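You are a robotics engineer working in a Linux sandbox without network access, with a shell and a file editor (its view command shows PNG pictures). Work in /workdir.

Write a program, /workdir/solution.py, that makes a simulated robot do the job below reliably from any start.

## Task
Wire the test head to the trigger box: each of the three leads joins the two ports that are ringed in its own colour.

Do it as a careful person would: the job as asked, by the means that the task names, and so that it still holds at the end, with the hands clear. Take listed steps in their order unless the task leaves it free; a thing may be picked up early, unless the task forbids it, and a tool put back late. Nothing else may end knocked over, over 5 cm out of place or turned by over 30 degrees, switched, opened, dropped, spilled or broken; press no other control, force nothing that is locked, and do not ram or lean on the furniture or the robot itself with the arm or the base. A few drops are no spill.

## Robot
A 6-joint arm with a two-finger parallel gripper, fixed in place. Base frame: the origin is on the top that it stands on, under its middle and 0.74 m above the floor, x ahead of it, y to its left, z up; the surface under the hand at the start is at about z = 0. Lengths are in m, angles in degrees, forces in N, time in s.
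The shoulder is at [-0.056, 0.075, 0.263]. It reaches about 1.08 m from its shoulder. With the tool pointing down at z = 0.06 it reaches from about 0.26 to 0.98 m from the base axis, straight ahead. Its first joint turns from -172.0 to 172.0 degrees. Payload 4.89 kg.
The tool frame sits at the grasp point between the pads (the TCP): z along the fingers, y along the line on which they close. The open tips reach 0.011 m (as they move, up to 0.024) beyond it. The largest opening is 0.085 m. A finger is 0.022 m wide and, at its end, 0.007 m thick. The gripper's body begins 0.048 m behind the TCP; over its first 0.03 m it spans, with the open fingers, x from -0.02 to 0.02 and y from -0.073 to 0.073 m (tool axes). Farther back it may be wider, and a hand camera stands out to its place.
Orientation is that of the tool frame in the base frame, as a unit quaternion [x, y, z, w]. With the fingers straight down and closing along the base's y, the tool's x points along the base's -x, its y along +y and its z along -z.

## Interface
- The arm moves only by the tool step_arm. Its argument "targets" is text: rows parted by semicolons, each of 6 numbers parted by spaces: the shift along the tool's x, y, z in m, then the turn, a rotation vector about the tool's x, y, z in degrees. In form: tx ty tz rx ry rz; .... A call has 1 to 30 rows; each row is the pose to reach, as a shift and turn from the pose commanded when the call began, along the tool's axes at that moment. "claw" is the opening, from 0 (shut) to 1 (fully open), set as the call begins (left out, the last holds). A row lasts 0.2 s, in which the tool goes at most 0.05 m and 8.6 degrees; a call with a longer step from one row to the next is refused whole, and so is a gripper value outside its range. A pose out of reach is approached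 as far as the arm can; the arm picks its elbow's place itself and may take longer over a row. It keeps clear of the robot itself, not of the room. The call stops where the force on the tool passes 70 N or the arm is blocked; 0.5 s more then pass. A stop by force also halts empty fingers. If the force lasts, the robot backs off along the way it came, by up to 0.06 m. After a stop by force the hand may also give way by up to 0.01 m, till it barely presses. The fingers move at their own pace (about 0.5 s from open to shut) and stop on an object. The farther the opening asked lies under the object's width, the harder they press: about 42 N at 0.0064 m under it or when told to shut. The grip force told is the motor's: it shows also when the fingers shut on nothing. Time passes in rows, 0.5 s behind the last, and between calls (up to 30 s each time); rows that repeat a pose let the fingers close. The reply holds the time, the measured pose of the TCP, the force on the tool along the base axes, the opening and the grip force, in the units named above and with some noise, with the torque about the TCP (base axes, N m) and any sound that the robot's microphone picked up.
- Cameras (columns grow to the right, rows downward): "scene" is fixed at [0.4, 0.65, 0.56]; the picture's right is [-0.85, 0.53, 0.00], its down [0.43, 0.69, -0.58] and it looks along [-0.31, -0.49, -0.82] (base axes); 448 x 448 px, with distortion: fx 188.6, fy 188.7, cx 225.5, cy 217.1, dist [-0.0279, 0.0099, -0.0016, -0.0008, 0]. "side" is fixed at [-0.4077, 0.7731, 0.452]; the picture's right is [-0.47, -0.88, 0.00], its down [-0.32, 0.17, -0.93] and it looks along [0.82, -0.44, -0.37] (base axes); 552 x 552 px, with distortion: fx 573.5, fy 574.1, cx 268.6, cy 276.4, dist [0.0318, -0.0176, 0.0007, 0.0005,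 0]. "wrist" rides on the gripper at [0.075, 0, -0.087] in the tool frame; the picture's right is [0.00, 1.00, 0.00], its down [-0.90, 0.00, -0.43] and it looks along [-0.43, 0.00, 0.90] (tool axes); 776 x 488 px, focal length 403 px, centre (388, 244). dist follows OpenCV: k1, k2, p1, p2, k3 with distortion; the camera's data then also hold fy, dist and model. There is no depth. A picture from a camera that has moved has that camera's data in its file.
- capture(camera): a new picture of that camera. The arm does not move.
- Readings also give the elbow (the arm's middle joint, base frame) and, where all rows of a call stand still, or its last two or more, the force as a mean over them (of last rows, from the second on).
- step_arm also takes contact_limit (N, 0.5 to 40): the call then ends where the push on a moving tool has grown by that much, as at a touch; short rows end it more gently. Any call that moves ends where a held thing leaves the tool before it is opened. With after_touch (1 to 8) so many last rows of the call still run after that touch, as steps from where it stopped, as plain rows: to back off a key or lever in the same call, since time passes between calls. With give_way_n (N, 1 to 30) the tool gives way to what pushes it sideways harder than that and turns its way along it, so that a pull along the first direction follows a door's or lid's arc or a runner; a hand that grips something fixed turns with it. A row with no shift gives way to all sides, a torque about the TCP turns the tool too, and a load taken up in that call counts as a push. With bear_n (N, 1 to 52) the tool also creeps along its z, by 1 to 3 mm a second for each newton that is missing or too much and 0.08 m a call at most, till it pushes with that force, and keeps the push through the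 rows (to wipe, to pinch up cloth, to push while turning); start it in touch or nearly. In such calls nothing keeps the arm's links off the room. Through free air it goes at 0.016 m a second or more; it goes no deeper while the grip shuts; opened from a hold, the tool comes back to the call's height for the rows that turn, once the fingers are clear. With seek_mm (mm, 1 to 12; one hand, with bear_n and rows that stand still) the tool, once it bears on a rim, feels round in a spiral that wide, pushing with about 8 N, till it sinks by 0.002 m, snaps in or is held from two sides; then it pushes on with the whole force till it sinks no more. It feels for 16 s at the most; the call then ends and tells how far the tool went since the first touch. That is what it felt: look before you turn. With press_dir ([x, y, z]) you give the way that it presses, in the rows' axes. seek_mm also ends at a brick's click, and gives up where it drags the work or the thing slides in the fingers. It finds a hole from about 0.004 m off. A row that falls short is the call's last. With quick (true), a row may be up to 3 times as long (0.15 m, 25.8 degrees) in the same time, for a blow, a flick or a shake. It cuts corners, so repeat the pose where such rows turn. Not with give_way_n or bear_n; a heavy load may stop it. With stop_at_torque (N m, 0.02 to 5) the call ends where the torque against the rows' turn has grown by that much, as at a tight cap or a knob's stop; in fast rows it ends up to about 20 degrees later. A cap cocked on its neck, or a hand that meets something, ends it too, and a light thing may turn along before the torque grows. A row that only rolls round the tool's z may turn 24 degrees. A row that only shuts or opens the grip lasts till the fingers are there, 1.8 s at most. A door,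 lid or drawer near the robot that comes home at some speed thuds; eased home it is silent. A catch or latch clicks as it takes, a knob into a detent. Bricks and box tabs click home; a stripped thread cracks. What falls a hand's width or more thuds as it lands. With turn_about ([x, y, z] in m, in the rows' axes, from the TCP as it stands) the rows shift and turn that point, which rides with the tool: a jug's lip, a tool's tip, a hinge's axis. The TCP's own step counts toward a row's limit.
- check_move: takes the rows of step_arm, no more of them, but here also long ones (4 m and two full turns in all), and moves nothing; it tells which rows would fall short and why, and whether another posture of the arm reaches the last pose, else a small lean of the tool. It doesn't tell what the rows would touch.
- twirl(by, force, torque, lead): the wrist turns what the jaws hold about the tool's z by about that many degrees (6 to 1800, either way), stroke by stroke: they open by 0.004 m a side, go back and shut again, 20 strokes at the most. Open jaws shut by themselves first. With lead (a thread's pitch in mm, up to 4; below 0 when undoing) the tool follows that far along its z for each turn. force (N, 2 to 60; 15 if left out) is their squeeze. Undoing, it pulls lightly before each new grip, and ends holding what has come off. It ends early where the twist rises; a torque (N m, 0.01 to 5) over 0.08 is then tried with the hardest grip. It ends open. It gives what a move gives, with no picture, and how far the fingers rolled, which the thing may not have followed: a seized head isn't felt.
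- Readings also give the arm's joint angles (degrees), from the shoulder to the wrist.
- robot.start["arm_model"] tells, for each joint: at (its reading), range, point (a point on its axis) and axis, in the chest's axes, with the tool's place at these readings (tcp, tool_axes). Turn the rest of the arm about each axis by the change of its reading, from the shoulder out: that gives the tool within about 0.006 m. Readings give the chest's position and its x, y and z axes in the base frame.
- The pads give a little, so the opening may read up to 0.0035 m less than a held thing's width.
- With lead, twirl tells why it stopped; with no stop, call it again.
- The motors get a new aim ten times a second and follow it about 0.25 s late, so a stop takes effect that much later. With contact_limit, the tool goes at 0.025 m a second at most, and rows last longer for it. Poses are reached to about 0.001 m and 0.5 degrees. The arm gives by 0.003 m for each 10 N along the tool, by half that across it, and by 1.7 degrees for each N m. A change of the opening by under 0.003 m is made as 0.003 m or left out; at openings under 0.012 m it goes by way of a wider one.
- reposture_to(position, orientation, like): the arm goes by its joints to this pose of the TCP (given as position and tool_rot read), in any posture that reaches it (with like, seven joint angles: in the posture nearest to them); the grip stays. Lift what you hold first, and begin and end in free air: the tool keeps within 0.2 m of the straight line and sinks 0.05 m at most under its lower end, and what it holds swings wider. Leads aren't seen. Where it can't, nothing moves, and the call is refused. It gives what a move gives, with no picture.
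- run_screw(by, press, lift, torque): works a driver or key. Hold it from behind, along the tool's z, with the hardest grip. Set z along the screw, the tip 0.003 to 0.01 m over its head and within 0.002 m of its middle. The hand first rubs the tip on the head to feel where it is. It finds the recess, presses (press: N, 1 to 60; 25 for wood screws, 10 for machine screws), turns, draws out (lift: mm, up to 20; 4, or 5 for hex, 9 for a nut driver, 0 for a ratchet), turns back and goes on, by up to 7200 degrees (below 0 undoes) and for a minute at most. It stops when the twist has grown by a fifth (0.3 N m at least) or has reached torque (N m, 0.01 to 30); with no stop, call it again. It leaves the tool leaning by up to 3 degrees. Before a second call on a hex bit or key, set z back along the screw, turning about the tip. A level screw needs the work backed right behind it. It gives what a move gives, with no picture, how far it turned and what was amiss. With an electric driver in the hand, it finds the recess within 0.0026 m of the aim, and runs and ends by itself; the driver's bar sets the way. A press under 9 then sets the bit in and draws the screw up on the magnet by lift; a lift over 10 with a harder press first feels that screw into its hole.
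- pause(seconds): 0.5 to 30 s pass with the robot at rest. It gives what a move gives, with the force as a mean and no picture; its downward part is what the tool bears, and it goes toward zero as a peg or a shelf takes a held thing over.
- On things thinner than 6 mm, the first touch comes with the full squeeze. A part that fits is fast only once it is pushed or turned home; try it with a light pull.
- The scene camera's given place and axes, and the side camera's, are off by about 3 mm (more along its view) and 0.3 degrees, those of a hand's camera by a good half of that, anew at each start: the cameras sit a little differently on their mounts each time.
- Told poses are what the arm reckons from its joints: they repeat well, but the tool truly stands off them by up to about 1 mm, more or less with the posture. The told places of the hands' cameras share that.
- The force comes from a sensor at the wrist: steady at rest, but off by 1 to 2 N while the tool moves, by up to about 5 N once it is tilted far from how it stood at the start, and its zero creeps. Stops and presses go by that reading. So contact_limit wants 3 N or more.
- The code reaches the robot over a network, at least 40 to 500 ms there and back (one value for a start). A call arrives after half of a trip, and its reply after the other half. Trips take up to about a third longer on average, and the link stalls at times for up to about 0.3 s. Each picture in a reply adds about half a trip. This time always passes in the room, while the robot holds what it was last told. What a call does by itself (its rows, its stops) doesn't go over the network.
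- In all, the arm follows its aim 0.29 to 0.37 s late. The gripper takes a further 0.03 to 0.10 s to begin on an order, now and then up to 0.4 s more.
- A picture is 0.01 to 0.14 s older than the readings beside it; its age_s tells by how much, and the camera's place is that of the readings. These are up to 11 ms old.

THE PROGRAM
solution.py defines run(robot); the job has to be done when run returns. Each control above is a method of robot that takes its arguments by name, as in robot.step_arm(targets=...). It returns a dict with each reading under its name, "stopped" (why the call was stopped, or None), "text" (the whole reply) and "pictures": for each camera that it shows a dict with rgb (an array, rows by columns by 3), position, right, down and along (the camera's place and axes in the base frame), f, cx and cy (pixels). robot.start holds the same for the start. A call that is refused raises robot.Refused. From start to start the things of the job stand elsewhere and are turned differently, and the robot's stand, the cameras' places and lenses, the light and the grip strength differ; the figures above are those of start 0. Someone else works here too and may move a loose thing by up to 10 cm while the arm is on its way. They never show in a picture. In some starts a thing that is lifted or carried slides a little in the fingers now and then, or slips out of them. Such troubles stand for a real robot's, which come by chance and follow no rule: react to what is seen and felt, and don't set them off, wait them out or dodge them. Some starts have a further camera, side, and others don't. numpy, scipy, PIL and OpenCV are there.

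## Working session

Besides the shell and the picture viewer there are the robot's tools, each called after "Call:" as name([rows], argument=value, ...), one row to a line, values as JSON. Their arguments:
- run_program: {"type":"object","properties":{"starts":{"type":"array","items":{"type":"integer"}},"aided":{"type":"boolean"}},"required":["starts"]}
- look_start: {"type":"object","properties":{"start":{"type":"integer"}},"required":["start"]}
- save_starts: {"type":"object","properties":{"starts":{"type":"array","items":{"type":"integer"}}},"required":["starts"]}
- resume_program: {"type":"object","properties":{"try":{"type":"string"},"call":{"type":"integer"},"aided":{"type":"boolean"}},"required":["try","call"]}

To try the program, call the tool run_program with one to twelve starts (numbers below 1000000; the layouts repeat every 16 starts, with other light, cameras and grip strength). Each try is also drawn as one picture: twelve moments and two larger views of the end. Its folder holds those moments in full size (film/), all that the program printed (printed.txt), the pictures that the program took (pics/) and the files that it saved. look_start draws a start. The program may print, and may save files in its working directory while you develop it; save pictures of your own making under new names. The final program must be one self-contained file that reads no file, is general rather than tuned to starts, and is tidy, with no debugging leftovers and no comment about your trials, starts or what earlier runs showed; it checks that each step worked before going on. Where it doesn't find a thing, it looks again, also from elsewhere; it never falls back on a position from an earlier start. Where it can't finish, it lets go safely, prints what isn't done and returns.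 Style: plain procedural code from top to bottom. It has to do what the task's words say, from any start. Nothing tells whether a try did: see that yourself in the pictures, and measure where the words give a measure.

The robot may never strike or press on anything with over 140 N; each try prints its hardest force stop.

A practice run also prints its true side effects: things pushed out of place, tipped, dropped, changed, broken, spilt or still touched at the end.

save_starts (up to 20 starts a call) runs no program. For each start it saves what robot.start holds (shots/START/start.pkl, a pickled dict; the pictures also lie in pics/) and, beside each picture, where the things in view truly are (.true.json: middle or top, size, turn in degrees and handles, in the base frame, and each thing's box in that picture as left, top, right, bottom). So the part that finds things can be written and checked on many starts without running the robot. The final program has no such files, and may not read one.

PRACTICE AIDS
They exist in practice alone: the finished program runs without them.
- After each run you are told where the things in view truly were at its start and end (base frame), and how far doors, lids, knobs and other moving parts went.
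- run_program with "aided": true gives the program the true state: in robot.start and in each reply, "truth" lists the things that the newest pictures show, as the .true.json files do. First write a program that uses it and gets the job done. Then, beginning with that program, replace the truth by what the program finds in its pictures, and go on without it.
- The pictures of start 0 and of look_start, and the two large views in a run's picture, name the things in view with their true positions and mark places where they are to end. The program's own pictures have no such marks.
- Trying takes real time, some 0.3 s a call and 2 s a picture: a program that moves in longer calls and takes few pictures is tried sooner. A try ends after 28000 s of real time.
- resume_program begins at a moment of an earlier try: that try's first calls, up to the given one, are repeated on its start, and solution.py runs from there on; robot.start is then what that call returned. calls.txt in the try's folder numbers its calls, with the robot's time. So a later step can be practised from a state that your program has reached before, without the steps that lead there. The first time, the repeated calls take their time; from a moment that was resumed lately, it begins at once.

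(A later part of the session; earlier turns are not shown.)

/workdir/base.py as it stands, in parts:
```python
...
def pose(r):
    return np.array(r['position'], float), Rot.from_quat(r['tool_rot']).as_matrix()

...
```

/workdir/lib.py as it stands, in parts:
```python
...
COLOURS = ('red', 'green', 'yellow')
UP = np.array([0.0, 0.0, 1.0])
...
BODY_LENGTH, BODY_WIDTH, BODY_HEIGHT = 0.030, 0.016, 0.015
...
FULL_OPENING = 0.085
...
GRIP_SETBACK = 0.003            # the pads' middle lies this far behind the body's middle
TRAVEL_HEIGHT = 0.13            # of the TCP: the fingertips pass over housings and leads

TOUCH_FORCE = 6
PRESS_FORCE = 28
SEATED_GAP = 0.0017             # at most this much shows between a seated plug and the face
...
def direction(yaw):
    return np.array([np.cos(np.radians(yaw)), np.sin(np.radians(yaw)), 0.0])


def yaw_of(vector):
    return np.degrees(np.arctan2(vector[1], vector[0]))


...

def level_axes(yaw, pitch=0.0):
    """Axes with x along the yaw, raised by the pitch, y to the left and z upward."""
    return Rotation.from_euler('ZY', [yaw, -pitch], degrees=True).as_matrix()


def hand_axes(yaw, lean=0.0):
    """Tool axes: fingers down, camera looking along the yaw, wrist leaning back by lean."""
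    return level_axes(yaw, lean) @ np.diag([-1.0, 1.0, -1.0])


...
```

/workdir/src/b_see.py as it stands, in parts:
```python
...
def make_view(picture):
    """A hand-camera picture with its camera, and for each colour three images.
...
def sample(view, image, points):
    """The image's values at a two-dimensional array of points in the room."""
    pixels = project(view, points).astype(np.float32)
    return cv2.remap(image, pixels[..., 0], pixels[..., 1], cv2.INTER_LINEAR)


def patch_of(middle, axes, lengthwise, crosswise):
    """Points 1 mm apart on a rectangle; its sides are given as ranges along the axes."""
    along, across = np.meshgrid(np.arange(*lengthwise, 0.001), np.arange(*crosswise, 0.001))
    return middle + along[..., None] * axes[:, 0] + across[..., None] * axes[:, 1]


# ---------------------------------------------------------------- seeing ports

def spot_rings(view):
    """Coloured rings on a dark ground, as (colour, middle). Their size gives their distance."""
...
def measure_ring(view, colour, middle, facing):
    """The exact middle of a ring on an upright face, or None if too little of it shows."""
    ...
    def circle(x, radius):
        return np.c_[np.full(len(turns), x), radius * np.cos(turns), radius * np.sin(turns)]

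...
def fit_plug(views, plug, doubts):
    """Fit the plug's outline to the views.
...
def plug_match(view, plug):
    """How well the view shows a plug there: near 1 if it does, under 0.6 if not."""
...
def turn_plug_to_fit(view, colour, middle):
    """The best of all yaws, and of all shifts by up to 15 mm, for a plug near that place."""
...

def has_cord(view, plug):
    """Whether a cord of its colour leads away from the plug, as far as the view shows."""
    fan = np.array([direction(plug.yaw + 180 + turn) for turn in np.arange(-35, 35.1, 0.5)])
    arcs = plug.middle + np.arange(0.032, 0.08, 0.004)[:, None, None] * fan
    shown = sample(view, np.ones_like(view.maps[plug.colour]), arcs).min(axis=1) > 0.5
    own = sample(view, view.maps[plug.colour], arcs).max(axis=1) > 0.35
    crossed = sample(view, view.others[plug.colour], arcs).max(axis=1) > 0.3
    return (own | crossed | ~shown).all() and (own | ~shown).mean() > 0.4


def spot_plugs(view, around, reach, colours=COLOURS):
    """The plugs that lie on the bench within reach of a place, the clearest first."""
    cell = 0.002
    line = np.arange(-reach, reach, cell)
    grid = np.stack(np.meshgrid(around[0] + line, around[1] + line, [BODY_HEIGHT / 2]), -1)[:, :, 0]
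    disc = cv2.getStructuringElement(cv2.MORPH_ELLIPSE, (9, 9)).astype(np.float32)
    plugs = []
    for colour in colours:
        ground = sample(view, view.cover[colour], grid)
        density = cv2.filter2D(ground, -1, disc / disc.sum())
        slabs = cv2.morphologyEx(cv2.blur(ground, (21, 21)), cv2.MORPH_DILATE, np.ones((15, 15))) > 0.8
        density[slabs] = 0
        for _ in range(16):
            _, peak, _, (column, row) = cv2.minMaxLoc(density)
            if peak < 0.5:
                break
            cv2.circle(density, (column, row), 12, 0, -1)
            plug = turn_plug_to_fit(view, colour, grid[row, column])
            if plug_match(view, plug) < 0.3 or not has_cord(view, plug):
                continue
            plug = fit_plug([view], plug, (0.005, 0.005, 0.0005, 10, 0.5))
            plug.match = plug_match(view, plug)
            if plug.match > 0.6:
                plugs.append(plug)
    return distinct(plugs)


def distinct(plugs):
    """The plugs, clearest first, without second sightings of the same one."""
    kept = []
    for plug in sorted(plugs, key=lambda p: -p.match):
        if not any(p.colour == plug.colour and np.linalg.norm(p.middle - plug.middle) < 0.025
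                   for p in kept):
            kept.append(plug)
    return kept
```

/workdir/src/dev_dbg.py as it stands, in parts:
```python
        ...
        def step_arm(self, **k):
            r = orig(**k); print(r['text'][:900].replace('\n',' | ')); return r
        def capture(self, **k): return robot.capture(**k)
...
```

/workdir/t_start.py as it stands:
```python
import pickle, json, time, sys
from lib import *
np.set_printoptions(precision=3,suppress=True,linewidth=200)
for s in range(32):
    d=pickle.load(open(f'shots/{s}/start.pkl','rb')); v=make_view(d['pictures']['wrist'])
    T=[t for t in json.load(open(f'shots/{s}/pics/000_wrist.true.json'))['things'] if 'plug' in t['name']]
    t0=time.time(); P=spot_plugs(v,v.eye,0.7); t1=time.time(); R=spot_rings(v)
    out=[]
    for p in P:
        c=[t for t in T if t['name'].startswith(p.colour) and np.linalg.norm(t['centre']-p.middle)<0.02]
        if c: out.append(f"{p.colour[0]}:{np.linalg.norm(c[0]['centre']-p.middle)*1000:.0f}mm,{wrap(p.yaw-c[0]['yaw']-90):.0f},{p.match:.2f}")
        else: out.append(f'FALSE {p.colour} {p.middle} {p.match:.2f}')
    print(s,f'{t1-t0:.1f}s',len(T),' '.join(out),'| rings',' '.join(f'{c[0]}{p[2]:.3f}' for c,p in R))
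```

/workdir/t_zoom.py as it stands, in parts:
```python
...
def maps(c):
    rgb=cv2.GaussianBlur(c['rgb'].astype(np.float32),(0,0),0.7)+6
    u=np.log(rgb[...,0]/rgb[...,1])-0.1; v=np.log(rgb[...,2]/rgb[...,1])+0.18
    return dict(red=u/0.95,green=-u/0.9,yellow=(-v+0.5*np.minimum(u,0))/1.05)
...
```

```bash
cd /workdir && python - <<'EOF'
s=open('src/b_see.py').read()
old=s[s.index('def patch_of'):s.index('# ---------------------------------------------------------------- seeing ports')]
s=s.replace(old,'''def patch_of(middle, yaw, lengthwise, crosswise, cell):
    """A grid of points on a level rectangle, whose sides are ranges along and across the yaw."""
    along, across = np.meshgrid(np.arange(*lengthwise, cell), np.arange(*crosswise, cell))
    return middle + along[..., None] * direction(yaw) + across[..., None] * direction(yaw + 90)


''')
old=s[s.index('def has_cord'):s.index('def distinct')]
s=s.replace(old,'''def has_cord(view, plug):
    """Whether a cord of its colour leads away from the plug."""
    fan = np.array([direction(plug.yaw + 180 + turn) for turn in np.arange(-45, 45.1, 0.5)])
    arcs = plug.middle + np.arange(0.032, 0.064, 0.003)[:, None, None] * fan
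    shown = sample(view, np.ones_like(view.maps[plug.colour]), arcs).min(axis=1) > 0.5
    own = sample(view, view.maps[plug.colour], arcs).max(axis=1) > 0.35
    crossed = sample(view, view.others[plug.colour], arcs).max(axis=1) > 0.3
    return (own | crossed | ~shown).all() and own.sum() >= 4


def spot_plugs(view, place, yaw, lengthwise, crosswise, colours=COLOURS):
    """The plugs that lie on a rectangle of the bench, the clearest first."""
    grid = patch_of(on_bench(place), yaw, lengthwise, crosswise, 0.002)
    disc = cv2.getStructuringElement(cv2.MORPH_ELLIPSE, (9, 9)).astype(np.float32)
    plugs = []
    for colour in colours:
        ground = sample(view, view.cover[colour], grid)
        density = cv2.filter2D(ground, -1, disc / disc.sum())
        slabs = cv2.dilate(cv2.blur(ground, (21, 21)), np.ones((15, 15))) > 0.8
        density[slabs] = 0
        for _ in range(16):
            _, peak, _, (column, row) = cv2.minMaxLoc(density)
            if peak < 0.5:
                break
            cv2.circle(density, (column, row), 12, 0, -1)
            plug = turn_plug_to_fit(view, colour, grid[row, column])
            if plug_match(view, plug) < 0.3 or not has_cord(view, plug):
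                continue
            plug = fit_plug([view], plug, (0.005, 0.005, 0.0001, 10, 0.2))
            plug.match = plug_match(view, plug)
            if plug.match > 0.6 and has_cord(view, plug):
                plugs.append(plug)
    return distinct(plugs)


''')
open('src/b_see.py','w').write(s)
s=open('src/a_head.py').read()
s=s.replace('''def level_axes(''','''def on_bench(point):
    """Where the middle of a plug would be that lay on the bench under this point."""
    return np.array([point[0], point[1], BODY_HEIGHT / 2])


def level_axes(''')
s=s.replace('''TRAVEL_HEIGHT = 0.13            # of the TCP: the fingertips pass over housings and leads
''','''TRAVEL_HEIGHT = 0.13            # of the TCP: the fingertips pass over housings and leads
SEARCH_HEIGHT = 0.33            # the same, where it isn't known yet what stands on the bench
ROOMY_RADIUS = 0.52             # this far from the base axis, the arm is clear of its own body
''')
open('src/a_head.py','w').write(s)
EOF
cat > src/c_arm.py <<'EOF'
# ---------------------------------------------------------------- moving the arm

def take_reading(arm, reply):
    arm.reply = reply
    arm.position = np.array(reply['position'], float)
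    arm.axes = Rotation.from_quat(reply['tool_rot']).as_matrix()


def start_arm(robot):
    """The arm's state: its last reading, the pose last commanded, the camera's place on it."""
    arm = SimpleNamespace(robot=robot, camera_error=np.zeros(3))
    take_reading(arm, robot.start)
    arm.aim, arm.aim_axes = arm.position, arm.axes
    arm.camera = (np.array(robot.start['pictures']['wrist']['position']) - arm.position) @ arm.axes
    return arm


def row_to(arm, position, axes):
    turn = Rotation.from_matrix(arm.aim_axes.T @ axes).as_rotvec(degrees=True)
    return np.r_[(position - arm.aim) @ arm.aim_axes, turn]


def as_text(rows):
    return '; '.join(' '.join(f'{value:.5f}' for value in row) for row in rows)


def can_reach(arm, position, axes):
    return 'fall short' not in arm.robot.check_move(targets=as_text([row_to(arm, position, axes)]))['text']


def send(arm, rows, **options):
    """Run the rows, and keep track of the commanded pose. True if the arm got there."""
    take_reading(arm, arm.robot.step_arm(targets=as_text(rows), **options))
    arm.aim = arm.aim + arm.aim_axes @ rows[-1][:3]
    arm.aim_axes = arm.aim_axes @ Rotation.from_rotvec(rows[-1][3:], degrees=True).as_matrix()
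    miss = row_to(arm, arm.position, arm.axes)
    arrived = (not arm.reply['stopped'] and np.linalg.norm(miss[:3]) < 0.004
               and np.linalg.norm(miss[3:]) < 2.5)
    if not arrived or 'bear_n' in options:
        arm.aim, arm.aim_axes = arm.position, arm.axes
    return arrived


def move(arm, position, axes=None, speed=0.2, **options):
    """Go straight to a pose and come to rest there. False if something stopped the arm."""
    axes = arm.aim_axes if axes is None else axes
    while True:
        row = row_to(arm, position, axes)
        count = int(max(np.linalg.norm(row[:3]) / (0.2 * speed), np.linalg.norm(row[3:]) / 7)) + 1
        rows = [row * (i + 1) / count for i in range(min(count, 29))]
        if not send(arm, rows + rows[-1:], **options):
            return False
        if count <= 29:
            return True


def feel_way_to(arm, position, axes=None):
    """Go slowly, and stop at a touch."""
    return move(arm, position, axes, speed=0.025, contact_limit=TOUCH_FORCE)


def set_opening(arm, opening):
    send(arm, [np.zeros(6)] * 2, claw=opening / FULL_OPENING)
    return arm.reply['opening']


def rise(arm, height=TRAVEL_HEIGHT):
    """Draw the hand back along its fingers, up to that height."""
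    if arm.aim[2] > height - 0.005:
        return True
    back = -arm.aim_axes[:, 2]
    return (move(arm, arm.aim + back * (height - arm.aim[2]) / back[2], speed=0.1)
            or move(arm, arm.aim + UP * (height - arm.aim[2]), speed=0.1))


def travel(arm, position, axes, **options):
    """Go to a pose above the things on the bench, if need be by a detour round the robot's body."""
    rise(arm)
    if not can_reach(arm, position, axes):
        detour = (arm.aim + position) / 2
        detour[:2] *= max(1, ROOMY_RADIUS / np.linalg.norm(detour[:2]))
        move(arm, detour)
    return move(arm, position, axes, **options)


def look(arm):
    view = make_view(arm.robot.capture(camera='wrist')['pictures']['wrist'])
    view.eye = view.eye + arm.axes @ arm.camera_error
    return view


def look_at(arm, target, yaw, height, slant, lean=0.0, opening=FULL_OPENING):
    """Look at a place from that high above it, the line of sight slanting along the yaw."""
    axes = hand_axes(yaw, lean)
    eye = target + height * (UP - np.tan(np.radians(slant)) * direction(yaw))
    travel(arm, eye - axes @ arm.camera, axes, claw=opening / FULL_OPENING)
    return look(arm)


def overview(arm, place, facing):
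    """A view of the ports around that place, and of the bench before them."""
    return look_at(arm, place, facing, height=0.34, slant=40, lean=12)


EOF
cat > src/d_ports.py <<'EOF'
# ---------------------------------------------------------------- finding the ports

def find_leads(arm):
    """Some plugs, to tell roughly where the work lies and which way it faces."""
    around = (-0.6, 0.6)
    view = make_view(arm.robot.start['pictures']['wrist'])
    plugs = spot_plugs(view, arm.position, 0, around, around)
    first = yaw_of(arm.position)
    for turn in (0, 35, -35, 70, -70, 105, -105, 140, -140):
        if len(plugs) < 3 and abs(first + turn) < 100:
            rise(arm, SEARCH_HEIGHT)
            place = ROOMY_RADIUS * direction(first + turn) + SEARCH_HEIGHT * UP
            travel(arm, place, hand_axes(first + turn), claw=1.0)
            plugs = distinct(plugs + spot_plugs(look(arm), place, 0, around, around))
    return plugs


def row_facing(points, rough):
    """The yaw that looks square at a row of points, on the side of the rough yaw."""
    flat = np.array(points)[:, :2]
    across = np.linalg.svd(flat - flat.mean(axis=0))[2][1]
    return yaw_of(across * np.sign(across @ direction(rough)[:2]))


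def pair_rings(rings, facing):
    """Ports from two rings of each colour: the left one is on one unit, the right on the other."""
    left = direction(facing + 90)
    ports = []
    for colour in COLOURS:
        pair = sorted((p for c, p in rings if c == colour), key=lambda p: -p @ left)
        if len(pair) != 2:
            return None
        ports += [SimpleNamespace(colour=colour, middle=middle, facing=facing, side=side, filled=False)
                  for side, middle in enumerate(pair)]
    return sorted(ports, key=lambda port: -port.middle @ left)


def sight_ports(arm, plugs):
    """The six ports to within about a centimetre, seen from over the leads; or None."""
    rings = []
    for shift, turn in ((0, 0), (0, 0), (0.12, 0), (-0.12, 0), (0, 35), (0, -35), (0.22, 0), (-0.22, 0)):
        facing = yaw_of(sum(direction(plug.yaw) for plug in plugs))
        place = np.mean([plug.middle for plug in plugs], axis=0) + 0.1 * direction(facing) + 0.04 * UP
        if len(rings) >= 3:
            points = [point for _, point in rings]
            facing = row_facing(points, facing)
            place += direction(facing) * np.median((points - place) @ direction(facing))
        place += shift * direction(facing + 90)
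        rise(arm, SEARCH_HEIGHT)
        view = overview(arm, place, facing + turn)
        seen = spot_rings(view)
        rings = seen + [(colour, point) for colour, point in rings if not any(
            c == colour and np.linalg.norm(p - point) < 0.07 for c, p in seen)]
        for candidates in (seen, rings):
            if len(candidates) == 6:
                ports = pair_rings(candidates, row_facing([p for _, p in candidates], facing))
                if ports:
                    return ports
        plugs = distinct(plugs + spot_plugs(view, place, facing, (-0.35, 0), (-0.5, 0.5)))
    return None


def view_ring(arm, port, turn=0.0, lean=0.0):
    """Look at a port from close by, with its ring always at the same place before the hand."""
    axes = hand_axes(port.facing + turn, lean)
    move(arm, port.middle - axes @ [-0.06, 0.0, 0.085], axes)
    view = look(arm)
    guesses = [point for colour, point in spot_rings(view)
               if colour == port.colour and np.linalg.norm(point - port.middle) < 0.05]
    return view, measure_ring(view, port.colour, (guesses + [port.middle])[0], port.facing)


def measure_ports(arm, ports):
    """Make the ports' places and facings exact. False if one of them can't be measured."""
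    views = {}
    for port in ports:
        for turn, lean in ((0, 0), (0, 10), (15, 10), (-15, 10)):
            view, middle = view_ring(arm, port, turn, lean)
            if middle is not None:
                port.middle, views[port.colour, port.side] = middle, view
                break
        else:
            return False
    for side in (0, 1, 0, 1):
        row = [port for port in ports if port.side == side]
        facing = row_facing([port.middle for port in row], row[0].facing)
        for port in row:
            middle = measure_ring(views[port.colour, side], port.colour, port.middle, facing)
            port.middle, port.facing = port.middle if middle is None else middle, facing
    return True


def calibrate_camera(arm, ports):
    """Find how far the camera sits off its told place, by swinging the hand round one ring."""
    port = ports[2]
    equations, sightings = [0.1 * np.eye(3, 6, 3)], [np.zeros(3)]
    for turn, lean in ((0, 0), (-35, 15), (0, 42), (35, 15)):
        _, middle = view_ring(arm, port, turn, lean)
        if middle is not None:
            equations.append(np.c_[np.eye(3), -arm.axes])
            sightings.append(middle)
    error = np.linalg.lstsq(np.vstack(equations), np.concatenate(sightings), rcond=None)[0][3:]
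    arm.camera_error = arm.camera_error + error
    for port in ports:
        port.middle = port.middle + hand_axes(port.facing) @ error


def find_ports(arm):
    plugs = find_leads(arm)
    for _ in range(2 if plugs else 0):
        ports = sight_ports(arm, plugs)
        if ports and measure_ports(arm, ports):
            calibrate_camera(arm, ports)
            return ports
    return None


EOF
cat > src/dev_ports.py <<'EOF'
def run(robot):
    np.set_printoptions(precision=1, suppress=True, linewidth=200)
    arm = start_arm(robot)
    plugs = find_leads(arm)
    print(len(plugs), 'plugs', arm.reply['t'])
    ports = sight_ports(arm, plugs)
    rough = [p.middle.copy() for p in ports]
    print('sighted', arm.reply['t'], ports[0].facing)
    print(measure_ports(arm, ports))
    calibrate_camera(arm, ports)
    print('error', arm.camera_error * 1000)
    L = level_axes(round(ports[0].facing / 90) * 90)
    for p, r in zip(ports, rough): print(p.colour, p.side, p.middle @ L * 1000, round(p.facing, 2), (r - p.middle) @ L * 1000)
    rise(arm)
EOF
cat src/a_head.py src/b_see.py > lib.py
cat src/a_head.py src/b_see.py src/c_arm.py src/d_ports.py src/dev_ports.py > solution.py
sed -i 's/spot_plugs(v,v.eye,0.7)/spot_plugs(v,np.array(d["position"]),0,(-.6,.6),(-.6,.6))/' t_start.py; python t_start.py | cut -c1-200
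```

```text
0 8.1s 6 r:3mm,1,0.99 y:3mm,0,0.98 r:1mm,-1,0.98 y:3mm,-0,0.97 g:2mm,0,0.96 g:1mm,-2,0.90 | rings r0.043 g0.049 y0.040 y0.053
1 8.0s 6 r:2mm,0,0.99 r:3mm,2,0.99 y:4mm,1,0.98 y:4mm,3,0.98 g:4mm,-1,0.97 g:2mm,1,0.96 | rings 
2 6.1s 6 r:2mm,-0,0.98 y:1mm,-1,0.96 y:1mm,1,0.96 g:1mm,0,0.93 | rings r0.051 r0.059 g0.043 g0.057 y0.051 y0.052
3 4.8s 6 y:3mm,0,0.98 r:3mm,-1,0.97 g:2mm,-2,0.94 y:3mm,-2,0.94 | rings r0.053 r0.046 g0.046 y0.056 y0.053
4 1.0s 6  | rings 
5 0.3s 6  | rings 
6 5.4s 6 r:3mm,0,0.98 r:2mm,3,0.97 y:4mm,0,0.96 y:4mm,1,0.94 g:4mm,1,0.94 g:4mm,3,0.89 | rings r0.038 g0.035 y0.042
7 9.6s 6 r:4mm,1,0.99 y:5mm,1,0.98 r:4mm,-1,0.98 y:5mm,0,0.97 g:4mm,1,0.95 g:4mm,-1,0.92 | rings r0.039 g0.041 g0.041 y0.038 y0.037
8 3.2s 6 g:2mm,2,0.94 g:2mm,-0,0.93 y:1mm,1,0.88 y:3mm,0,0.79 | rings 
9 7.0s 6 r:5mm,-0,0.99 r:2mm,1,0.99 g:2mm,0,0.97 g:5mm,-1,0.97 y:3mm,1,0.95 y:3mm,-1,0.94 | rings r0.044 r0.041 g0.048 g0.040 y0.042 y0.045
10 9.9s 6 g:4mm,1,0.97 g:5mm,-2,0.95 r:4mm,2,0.95 r:4mm,-1,0.93 y:4mm,1,0.93 y:4mm,-1,0.92 | rings r0.036 g0.042 g0.031 y0.046 y0.042
11 11.2s 6 r:3mm,-1,0.98 r:5mm,2,0.98 y:4mm,2,0.96 g:4mm,2,0.95 y:4mm,1,0.93 g:3mm,0,0.93 | rings r0.048 g0.042 g0.045 y0.047
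12 7.3s 6 r:2mm,1,0.97 y:2mm,1,0.92 g:6mm,1,0.90 g:4mm,3,0.87 | rings 
13 8.9s 6 g:1mm,0,0.96 g:2mm,1,0.96 y:1mm,1,0.94 | rings r0.009
14 3.5s 6 y:2mm,0,0.96 g:2mm,0,0.95 g:4mm,-1,0.91 FALSE green [ 0.331 -0.267  0.007] 0.73 | rings 
15 8.6s 6 g:2mm,-0,0.98 g:2mm,1,0.98 r:1mm,2,0.97 r:1mm,-1,0.95 y:2mm,0,0.93 y:2mm,-1,0.90 | rings r0.032 r0.038 g0.032 g0.040 y0.031 y0.039
16 9.5s 6 g:4mm,-3,0.98 g:2mm,1,0.98 r:1mm,1,0.96 y:3mm,-1,0.96 r:5mm,-1,0.96 y:1mm,1,0.96 | rings r0.056 g0.052 y0.052 y0.054
17 6.7s 6 r:3mm,2,0.95 r:2mm,0,0.95 g:4mm,-1,0.94 g:3mm,0,0.93 y:4mm,2,0.91 y:3mm,1,0.90 | rings 
18 6.9s 6 g:3mm,1,0.94 g:2mm,-2,0.94 y:4mm,1,0.91 r:3mm,-2,0.90 y:2mm,-1,0.89 | rings r0.051 r0.049 g0.050 g0.058 y0.053 y0.064
19 7.3s 6 r:4mm,-1,0.97 r:3mm,0,0.97 y:3mm,-0,0.96 y:4mm,-1,0.96 g:3mm,1,0.95 | rings r0.054 g0.048 y0.049
20 3.9s 6 y:8mm,1,0.97 | rings 
21 2.0s 6  | rings 
22 4.3s 6 r:2mm,0,0.98 r:3mm,3,0.97 y:3mm,0,0.96 g:3mm,1,0.96 | rings r0.051 g0.048 y0.042 y0.048
23 0.1s 6  | rings 
24 5.7s 6 r:3mm,1,0.97 y:5mm,1,0.95 g:4mm,1,0.94 r:3mm,4,0.94 y:4mm,3,0.92 g:4mm,2,0.92 | rings 
25 0.1s 6  | rings 
26 8.7s 6 r:2mm,2,0.98 y:1mm,1,0.98 r:1mm,-0,0.97 y:2mm,-1,0.97 g:1mm,1,0.97 g:2mm,-1,0.96 | rings r0.051 g0.038 g0.045 y0.044 y0.048
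27 8.0s 6 g:2mm,1,0.98 r:1mm,1,0.98 g:2mm,-1,0.97 y:3mm,1,0.97 y:3mm,0,0.96 r:3mm,-1,0.96 | rings r0.044 r0.055 g0.044 g0.047 y0.044 y0.038
28 6.3s 6 r:4mm,4,0.99 r:3mm,1,0.98 y:3mm,2,0.98 y:3mm,1,0.96 g:5mm,-0,0.95 g:5mm,2,0.95 | rings r0.034
29 5.2s 6 r:1mm,1,0.99 g:2mm,-0,0.97 y:4mm,-1,0.96 | rings r0.051 g0.065 g0.048 y0.058 y0.047
30 9.2s 6 r:4mm,1,0.99 y:6mm,1,0.96 r:4mm,3,0.96 y:5mm,1,0.94 g:6mm,-1,0.90 g:6mm,1,0.90 | rings 
31 8.3s 6 g:4mm,0,0.99 g:5mm,1,0.97 r:3mm,-0,0.96 y:5mm,0,0.96 y:5mm,0,0.94 | rings r0.038 r0.032 g0.026 g0.038 y0.033 y0.027
```

Call:
run_program(starts=[4,0,8,7,22,14], aided=true)

```text
start 4: the program ran to its end; ended at 48 s after 34 calls; force stops 0; side effects: none; picture: runs/010_start4/film.png
truly, at the start (base frame, m): red lead middle [0.198, 0.525, 0.005]; red plug middle [0.364, 0.712, 0.008], turned -96.0 degrees; red plug middle [0.324, 0.31, 0.008], turned -94.0 degrees; green lead middle [0.172, 0.407, 0.003]; green plug middle [0.32, 0.537, 0.008], turned -102.0 degrees; green plug middle [0.257, 0.228, 0.008], turned -101.0 degrees; yellow lead middle [0.256, 0.338, 0.003]; yellow plug middle [0.274, 0.48, 0.008], turned -58.0 degrees; yellow plug middle [0.392, 0.292, 0.008], turned -58.0 degrees; projector leaflet middle [0.517, 0.015, 0.133], turned -90.0 degrees; grating plate middle [0.353, 0.155, 0.009], turned -90.0 degrees; rod thumb nut middle [0.353, 0.045, 0.008], turned 90.0 degrees; rod thumb nut middle [0.353, -0.015, 0.008], turned 90.0 degrees; lens plate middle [0.278, 0.155, 0.009], turned -90.0 degrees
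truly, at the end (base frame, m): red lead middle [0.198, 0.525, 0.005]; red plug middle [0.364, 0.712, 0.008], turned -96.0 degrees; red plug middle [0.324, 0.31, 0.008], turned -94.0 degrees; green lead middle [0.172, 0.407, 0.003]; green plug middle [0.32, 0.537, 0.008], turned -102.0 degrees; green plug middle [0.257, 0.228, 0.008], turned -101.0 degrees; yellow lead middle [0.256, 0.338, 0.003]; yellow plug middle [0.274, 0.48, 0.008], turned -58.0 degrees; yellow plug middle [0.392, 0.292, 0.008], turned -58.0 degrees; grating plate middle [0.353, 0.155, 0.009], turned -90.0 degrees; lens plate middle [0.278, 0.155, 0.009], turned -90.0 degrees; cracked filter middle [0.203, 0.155, 0.009], turned -90.0 degrees
4 plugs 11.3
sighted 26.1 0.9467267436077641
True
error [3.  0.6 0.8]
green 0 [446.8 695.   50.1] -0.03 [ 2.3 -0.4  3.7]
red 0 [446.9 615.1  49.6] -0.03 [ 0.9 -1.1  5.6]
yellow 0 [446.7 535.1  50.3] -0.03 [4.9 0.1 0.6]
green 1 [447.1 425.2  49.6] -0.17 [ 6.1 -1.2 -1. ]
yellow 1 [446.9 370.   49.9] -0.17 [ 8.5 -2.4 -3.9]
red 1 [446.8 315.2  49.9] -0.17 [ 6.3 -2.4 -1.3]

start 0: the program ran to its end; ended at 32 s after 24 calls; force stops 0; side effects: none; picture: runs/010_start0/film.png
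truly, at the start (base frame, m): red lead middle [0.172, 0.489, 0.003]; red plug middle [0.302, 0.702, 0.008], turned -86.0 degrees; red plug middle [0.328, 0.293, 0.008], turned -89.0 degrees; green lead middle [0.168, 0.471, 0.006]; green plug middle [0.243, 0.656, 0.008], turned -74.0 degrees; green plug middle [0.323, 0.35, 0.008], turned -75.0 degrees; yellow lead middle [0.224, 0.544, 0.003]; yellow plug middle [0.338, 0.634, 0.008], turned -103.0 degrees; yellow plug middle [0.288, 0.418, 0.008], turned -103.0 degrees; lens plate middle [0.228, 0.155, 0.009], turned -90.0 degrees; cracked filter middle [0.153, 0.155, 0.009], turned -90.0 degrees
truly, at the end (base frame, m): red lead middle [0.172, 0.489, 0.003]; red plug middle [0.302, 0.702, 0.008], turned -86.0 degrees; red plug middle [0.328, 0.293, 0.008], turned -89.0 degrees; green lead middle [0.168, 0.471, 0.006]; green plug middle [0.243, 0.656, 0.008], turned -74.0 degrees; green plug middle [0.323, 0.35, 0.008], turned -75.0 degrees; yellow lead middle [0.224, 0.544, 0.003]; yellow plug middle [0.338, 0.634, 0.008], turned -103.0 degrees; yellow plug middle [0.288, 0.418, 0.008], turned -103.0 degrees; grating plate middle [0.303, 0.155, 0.009], turned -90.0 degrees; lens plate middle [0.228, 0.155, 0.009], turned -90.0 degrees; cracked filter middle [0.153, 0.155, 0.009], turned -90.0 degrees
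6 plugs 0.0
sighted 8.9 -0.021727691397341098
True
error [-0.4 -0.6  1.7]
green 0 [398.6 695.9  50.6] 0.0 [ 2.3  2.1 -0.9]
red 0 [398.8 615.7  50. ] 0.0 [-0.5  0.6  2.4]
yellow 0 [398.6 535.7  50.4] 0.0 [ 1.6  0.8 -0.5]
green 1 [398.7 425.6  50.2] 0.04 [-0.7  0.2  1.4]
yellow 1 [398.7 370.7  50.3] 0.04 [ 2.5 -1.6 -2.7]
red 1 [398.8 316.1  49.9] 0.04 [ 0.7 -1.7 -0.2]

start 8: the program ran to its end; ended at 33 s after 24 calls; force stops 0; side effects: none; picture: runs/010_start8/film.png
truly, at the start (base frame, m): red lead middle [0.458, -0.214, 0.003]; red plug middle [0.691, -0.307, 0.008], turned -167.0 degrees; red plug middle [0.292, -0.402, 0.008], turned -167.0 degrees; green lead middle [0.513, -0.272, 0.003]; green plug middle [0.659, -0.406, 0.008], turned 174.0 degrees; green plug middle [0.344, -0.375, 0.008], turned 174.0 degrees; yellow lead middle [0.514, -0.3, 0.003]; yellow plug middle [0.624, -0.392, 0.008], turned 179.0 degrees; yellow plug middle [0.402, -0.389, 0.008], turned 179.0 degrees
truly, at the end (base frame, m): red lead middle [0.458, -0.214, 0.003]; red plug middle [0.691, -0.307, 0.008], turned -167.0 degrees; red plug middle [0.292, -0.402, 0.008], turned -167.0 degrees; green lead middle [0.513, -0.272, 0.003]; green plug middle [0.659, -0.406, 0.008], turned 174.0 degrees; green plug middle [0.344, -0.375, 0.008], turned 174.0 degrees; yellow lead middle [0.514, -0.3, 0.003]; yellow plug middle [0.624, -0.392, 0.008], turned 179.0 degrees; yellow plug middle [0.402, -0.389, 0.008], turned 179.0 degrees; grating plate middle [0.155, -0.353, 0.009], turned 180.0 degrees; lens plate middle [0.155, -0.278, 0.009], turned 180.0 degrees; cracked filter middle [0.155, -0.203, 0.009], turned 180.0 degrees
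4 plugs 0.0
sighted 6.9 -89.35909978200219
True
error [-0.3  0.8  2.2]
green 0 [447.3 695.7  50.4] -89.92 [ 2.7  1.8 -3.3]
red 0 [447.5 615.8  49.8] -89.92 [ 3.8  1.  -4.1]
yellow 0 [447.5 535.7  50. ] -89.92 [ 0.5 -0.8  0.8]
green 1 [448.  425.9  49.8] -90.06 [ 4.4 -3.6 -4.7]
yellow 1 [448.  370.8  49.7] -90.06 [ 5.4 -5.3 -5.6]
red 1 [447.9 315.5  49.5] -90.06 [ 6.4 -6.6 -5.8]

start 7: the program ran to its end; ended at 36 s after 24 calls; force stops 0; side effects: none; picture: runs/010_start7/film.png
truly, at the start (base frame, m): red lead middle [0.221, 0.452, 0.003]; red plug middle [0.369, 0.658, 0.008], turned -91.0 degrees; red plug middle [0.363, 0.248, 0.008], turned -93.0 degrees; green lead middle [0.217, 0.437, 0.007]; green plug middle [0.294, 0.612, 0.008], turned -81.0 degrees; green plug middle [0.373, 0.304, 0.008], turned -80.0 degrees; yellow lead middle [0.231, 0.467, 0.005]; yellow plug middle [0.355, 0.538, 0.008], turned -111.0 degrees; yellow plug middle [0.275, 0.33, 0.008], turned -112.0 degrees; lens plate middle [0.278, 0.105, 0.009], turned -90.0 degrees; cracked filter middle [0.203, 0.105, 0.009], turned -90.0 degrees
truly, at the end (base frame, m): red lead middle [0.221, 0.452, 0.003]; red plug middle [0.369, 0.658, 0.008], turned -91.0 degrees; red plug middle [0.363, 0.248, 0.008], turned -93.0 degrees; green lead middle [0.217, 0.437, 0.007]; green plug middle [0.294, 0.612, 0.008], turned -81.0 degrees; green plug middle [0.373, 0.304, 0.008], turned -80.0 degrees; yellow lead middle [0.231, 0.467, 0.005]; yellow plug middle [0.355, 0.538, 0.008], turned -111.0 degrees; yellow plug middle [0.275, 0.33, 0.008], turned -112.0 degrees; grating plate middle [0.353, 0.105, 0.009], turned -90.0 degrees; lens plate middle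 [0.278, 0.105, 0.009], turned -90.0 degrees; cracked filter middle [0.203, 0.105, 0.009], turned -90.0 degrees
6 plugs 0.0
sighted 11.0 0.126828638387815
True
error [ 2.2 -2.  -1.9]
green 0 [448.4 645.1  50.9] 0.06 [ 3.4  3.9 -1.3]
red 0 [448.9 565.1  50.4] 0.06 [ 7.2  4.8 -5.9]
yellow 0 [448.6 485.3  50.8] 0.06 [-1.3  2.5  3. ]
green 1 [448.9 375.2  50.2] -0.01 [ 2.5  2.6 -2. ]
yellow 1 [448.7 320.1  50.3] -0.01 [ 4.   1.9 -4. ]
red 1 [448.9 265.2  50.4] -0.01 [ 5.6  0.2 -6.5]

start 22: the program ran to its end; ended at 35 s after 24 calls; force stops 0; side effects: none; picture: runs/010_start22/film.png
truly, at the start (base frame, m): red lead middle [0.671, -0.183, 0.003]; red plug middle [0.888, -0.308, 0.008], turned -175.0 degrees; red plug middle [0.48, -0.345, 0.008], turned -175.0 degrees; green lead middle [0.694, -0.27, 0.003]; green plug middle [0.856, -0.384, 0.008], turned -178.0 degrees; green plug middle [0.54, -0.394, 0.008], turned -178.0 degrees; yellow lead middle [0.686, -0.274, 0.003]; yellow plug middle [0.798, -0.363, 0.008], turned -179.0 degrees; yellow plug middle [0.576, -0.365, 0.008], turned -179.0 degrees; cracked filter middle [0.355, -0.203, 0.009], turned 180.0 degrees; lens plate middle [0.355, -0.278, 0.009], turned 180.0 degrees; grating plate middle [0.355, -0.353, 0.009], turned 180.0 degrees
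truly, at the end (base frame, m): red lead middle [0.671, -0.183, 0.003]; red plug middle [0.888, -0.308, 0.008], turned -175.0 degrees; red plug middle [0.48, -0.345, 0.008], turned -175.0 degrees; green lead middle [0.694, -0.27, 0.003]; green plug middle [0.856, -0.384, 0.008], turned -178.0 degrees; green plug middle [0.54, -0.394, 0.008], turned -178.0 degrees; yellow lead middle [0.686, -0.274, 0.003]; yellow plug middle [0.798, -0.363, 0.008], turned -179.0 degrees; yellow plug middle [0.576, -0.365, 0.008], turned -179.0 degrees; grating plate middle [0.355, -0.353, 0.009], turned 180.0 degrees; lens plate middle [0.355, -0.278, 0.009], turned 180.0 degrees; cracked filter middle [0.355, -0.203, 0.009], turned 180.0 degrees
4 plugs 0.0
sighted 9.4 -90.92058471845588
True
error [-0.3 -0.2 -1.6]
green 0 [448.  895.6  50.8] -89.98 [ 5.8  6.4 -8.8]
red 0 [448.3 815.5  50.5] -89.98 [ 5.9  5.  -9.1]
yellow 0 [448.1 735.7  50.8] -89.98 [ 1.5  1.1 -4.2]
green 1 [448.3 625.4  50.5] -90.02 [-0.6  0.3 -2.1]
yellow 1 [448.1 570.6  50.6] -90.02 [ 0.8 -0.1 -4. ]
red 1 [448.2 515.7  50.4] -90.02 [ 0.6 -0.6 -4. ]

start 14: the program ran to its end; ended at 55 s after 28 calls; force stops 0; side effects: none; picture: runs/010_start14/film.png
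truly, at the start (base frame, m): red lead middle [0.689, -0.19, 0.004]; red plug middle [0.878, -0.28, 0.008], turned 170.0 degrees; red plug middle [0.498, -0.371, 0.008], turned -173.0 degrees; green lead middle [0.638, -0.169, 0.004]; green plug middle [0.769, -0.301, 0.008], turned 167.0 degrees; green plug middle [0.463, -0.272, 0.008], turned 171.0 degrees; yellow lead middle [0.714, -0.237, 0.003]; yellow plug middle [0.825, -0.329, 0.008], turned 180.0 degrees; yellow plug middle [0.603, -0.326, 0.008], turned -180.0 degrees
truly, at the end (base frame, m): red lead middle [0.689, -0.19, 0.004]; red plug middle [0.878, -0.28, 0.008], turned 170.0 degrees; red plug middle [0.498, -0.371, 0.008], turned -173.0 degrees; green lead middle [0.638, -0.169, 0.004]; green plug middle [0.769, -0.301, 0.008], turned 167.0 degrees; green plug middle [0.463, -0.272, 0.008], turned 171.0 degrees; yellow lead middle [0.714, -0.237, 0.003]; yellow plug middle [0.825, -0.329, 0.008], turned 180.0 degrees; yellow plug middle [0.603, -0.326, 0.008], turned -180.0 degrees; grating plate middle [0.355, -0.353, 0.009], turned 180.0 degrees; lens plate middle [0.355, -0.278, 0.009], turned 180.0 degrees; cracked filter middle [0.355, -0.203, 0.009], turned 180.0 degrees
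4 plugs 0.0
sighted 21.9 -90.90455001452706
True
error [ 0.4 -0.4  1.1]
green 0 [448.7 895.9  50.7] -90.1 [ 9.7 11.5 -9.9]
red 0 [448.5 815.6  50.4] -90.1 [ 5.6  5.  -4.5]
yellow 0 [448.4 735.7  50.5] -90.1 [ 4.5  2.8 -3.1]
green 1 [449.  625.5  50.1] -90.04 [ 2.1  0.8 -1. ]
yellow 1 [448.6 570.7  50.2] -90.04 [ 3.4  0.1 -2.4]
red 1 [448.9 515.6  50.2] -90.04 [ 2.4 -0.4 -1.4]
```

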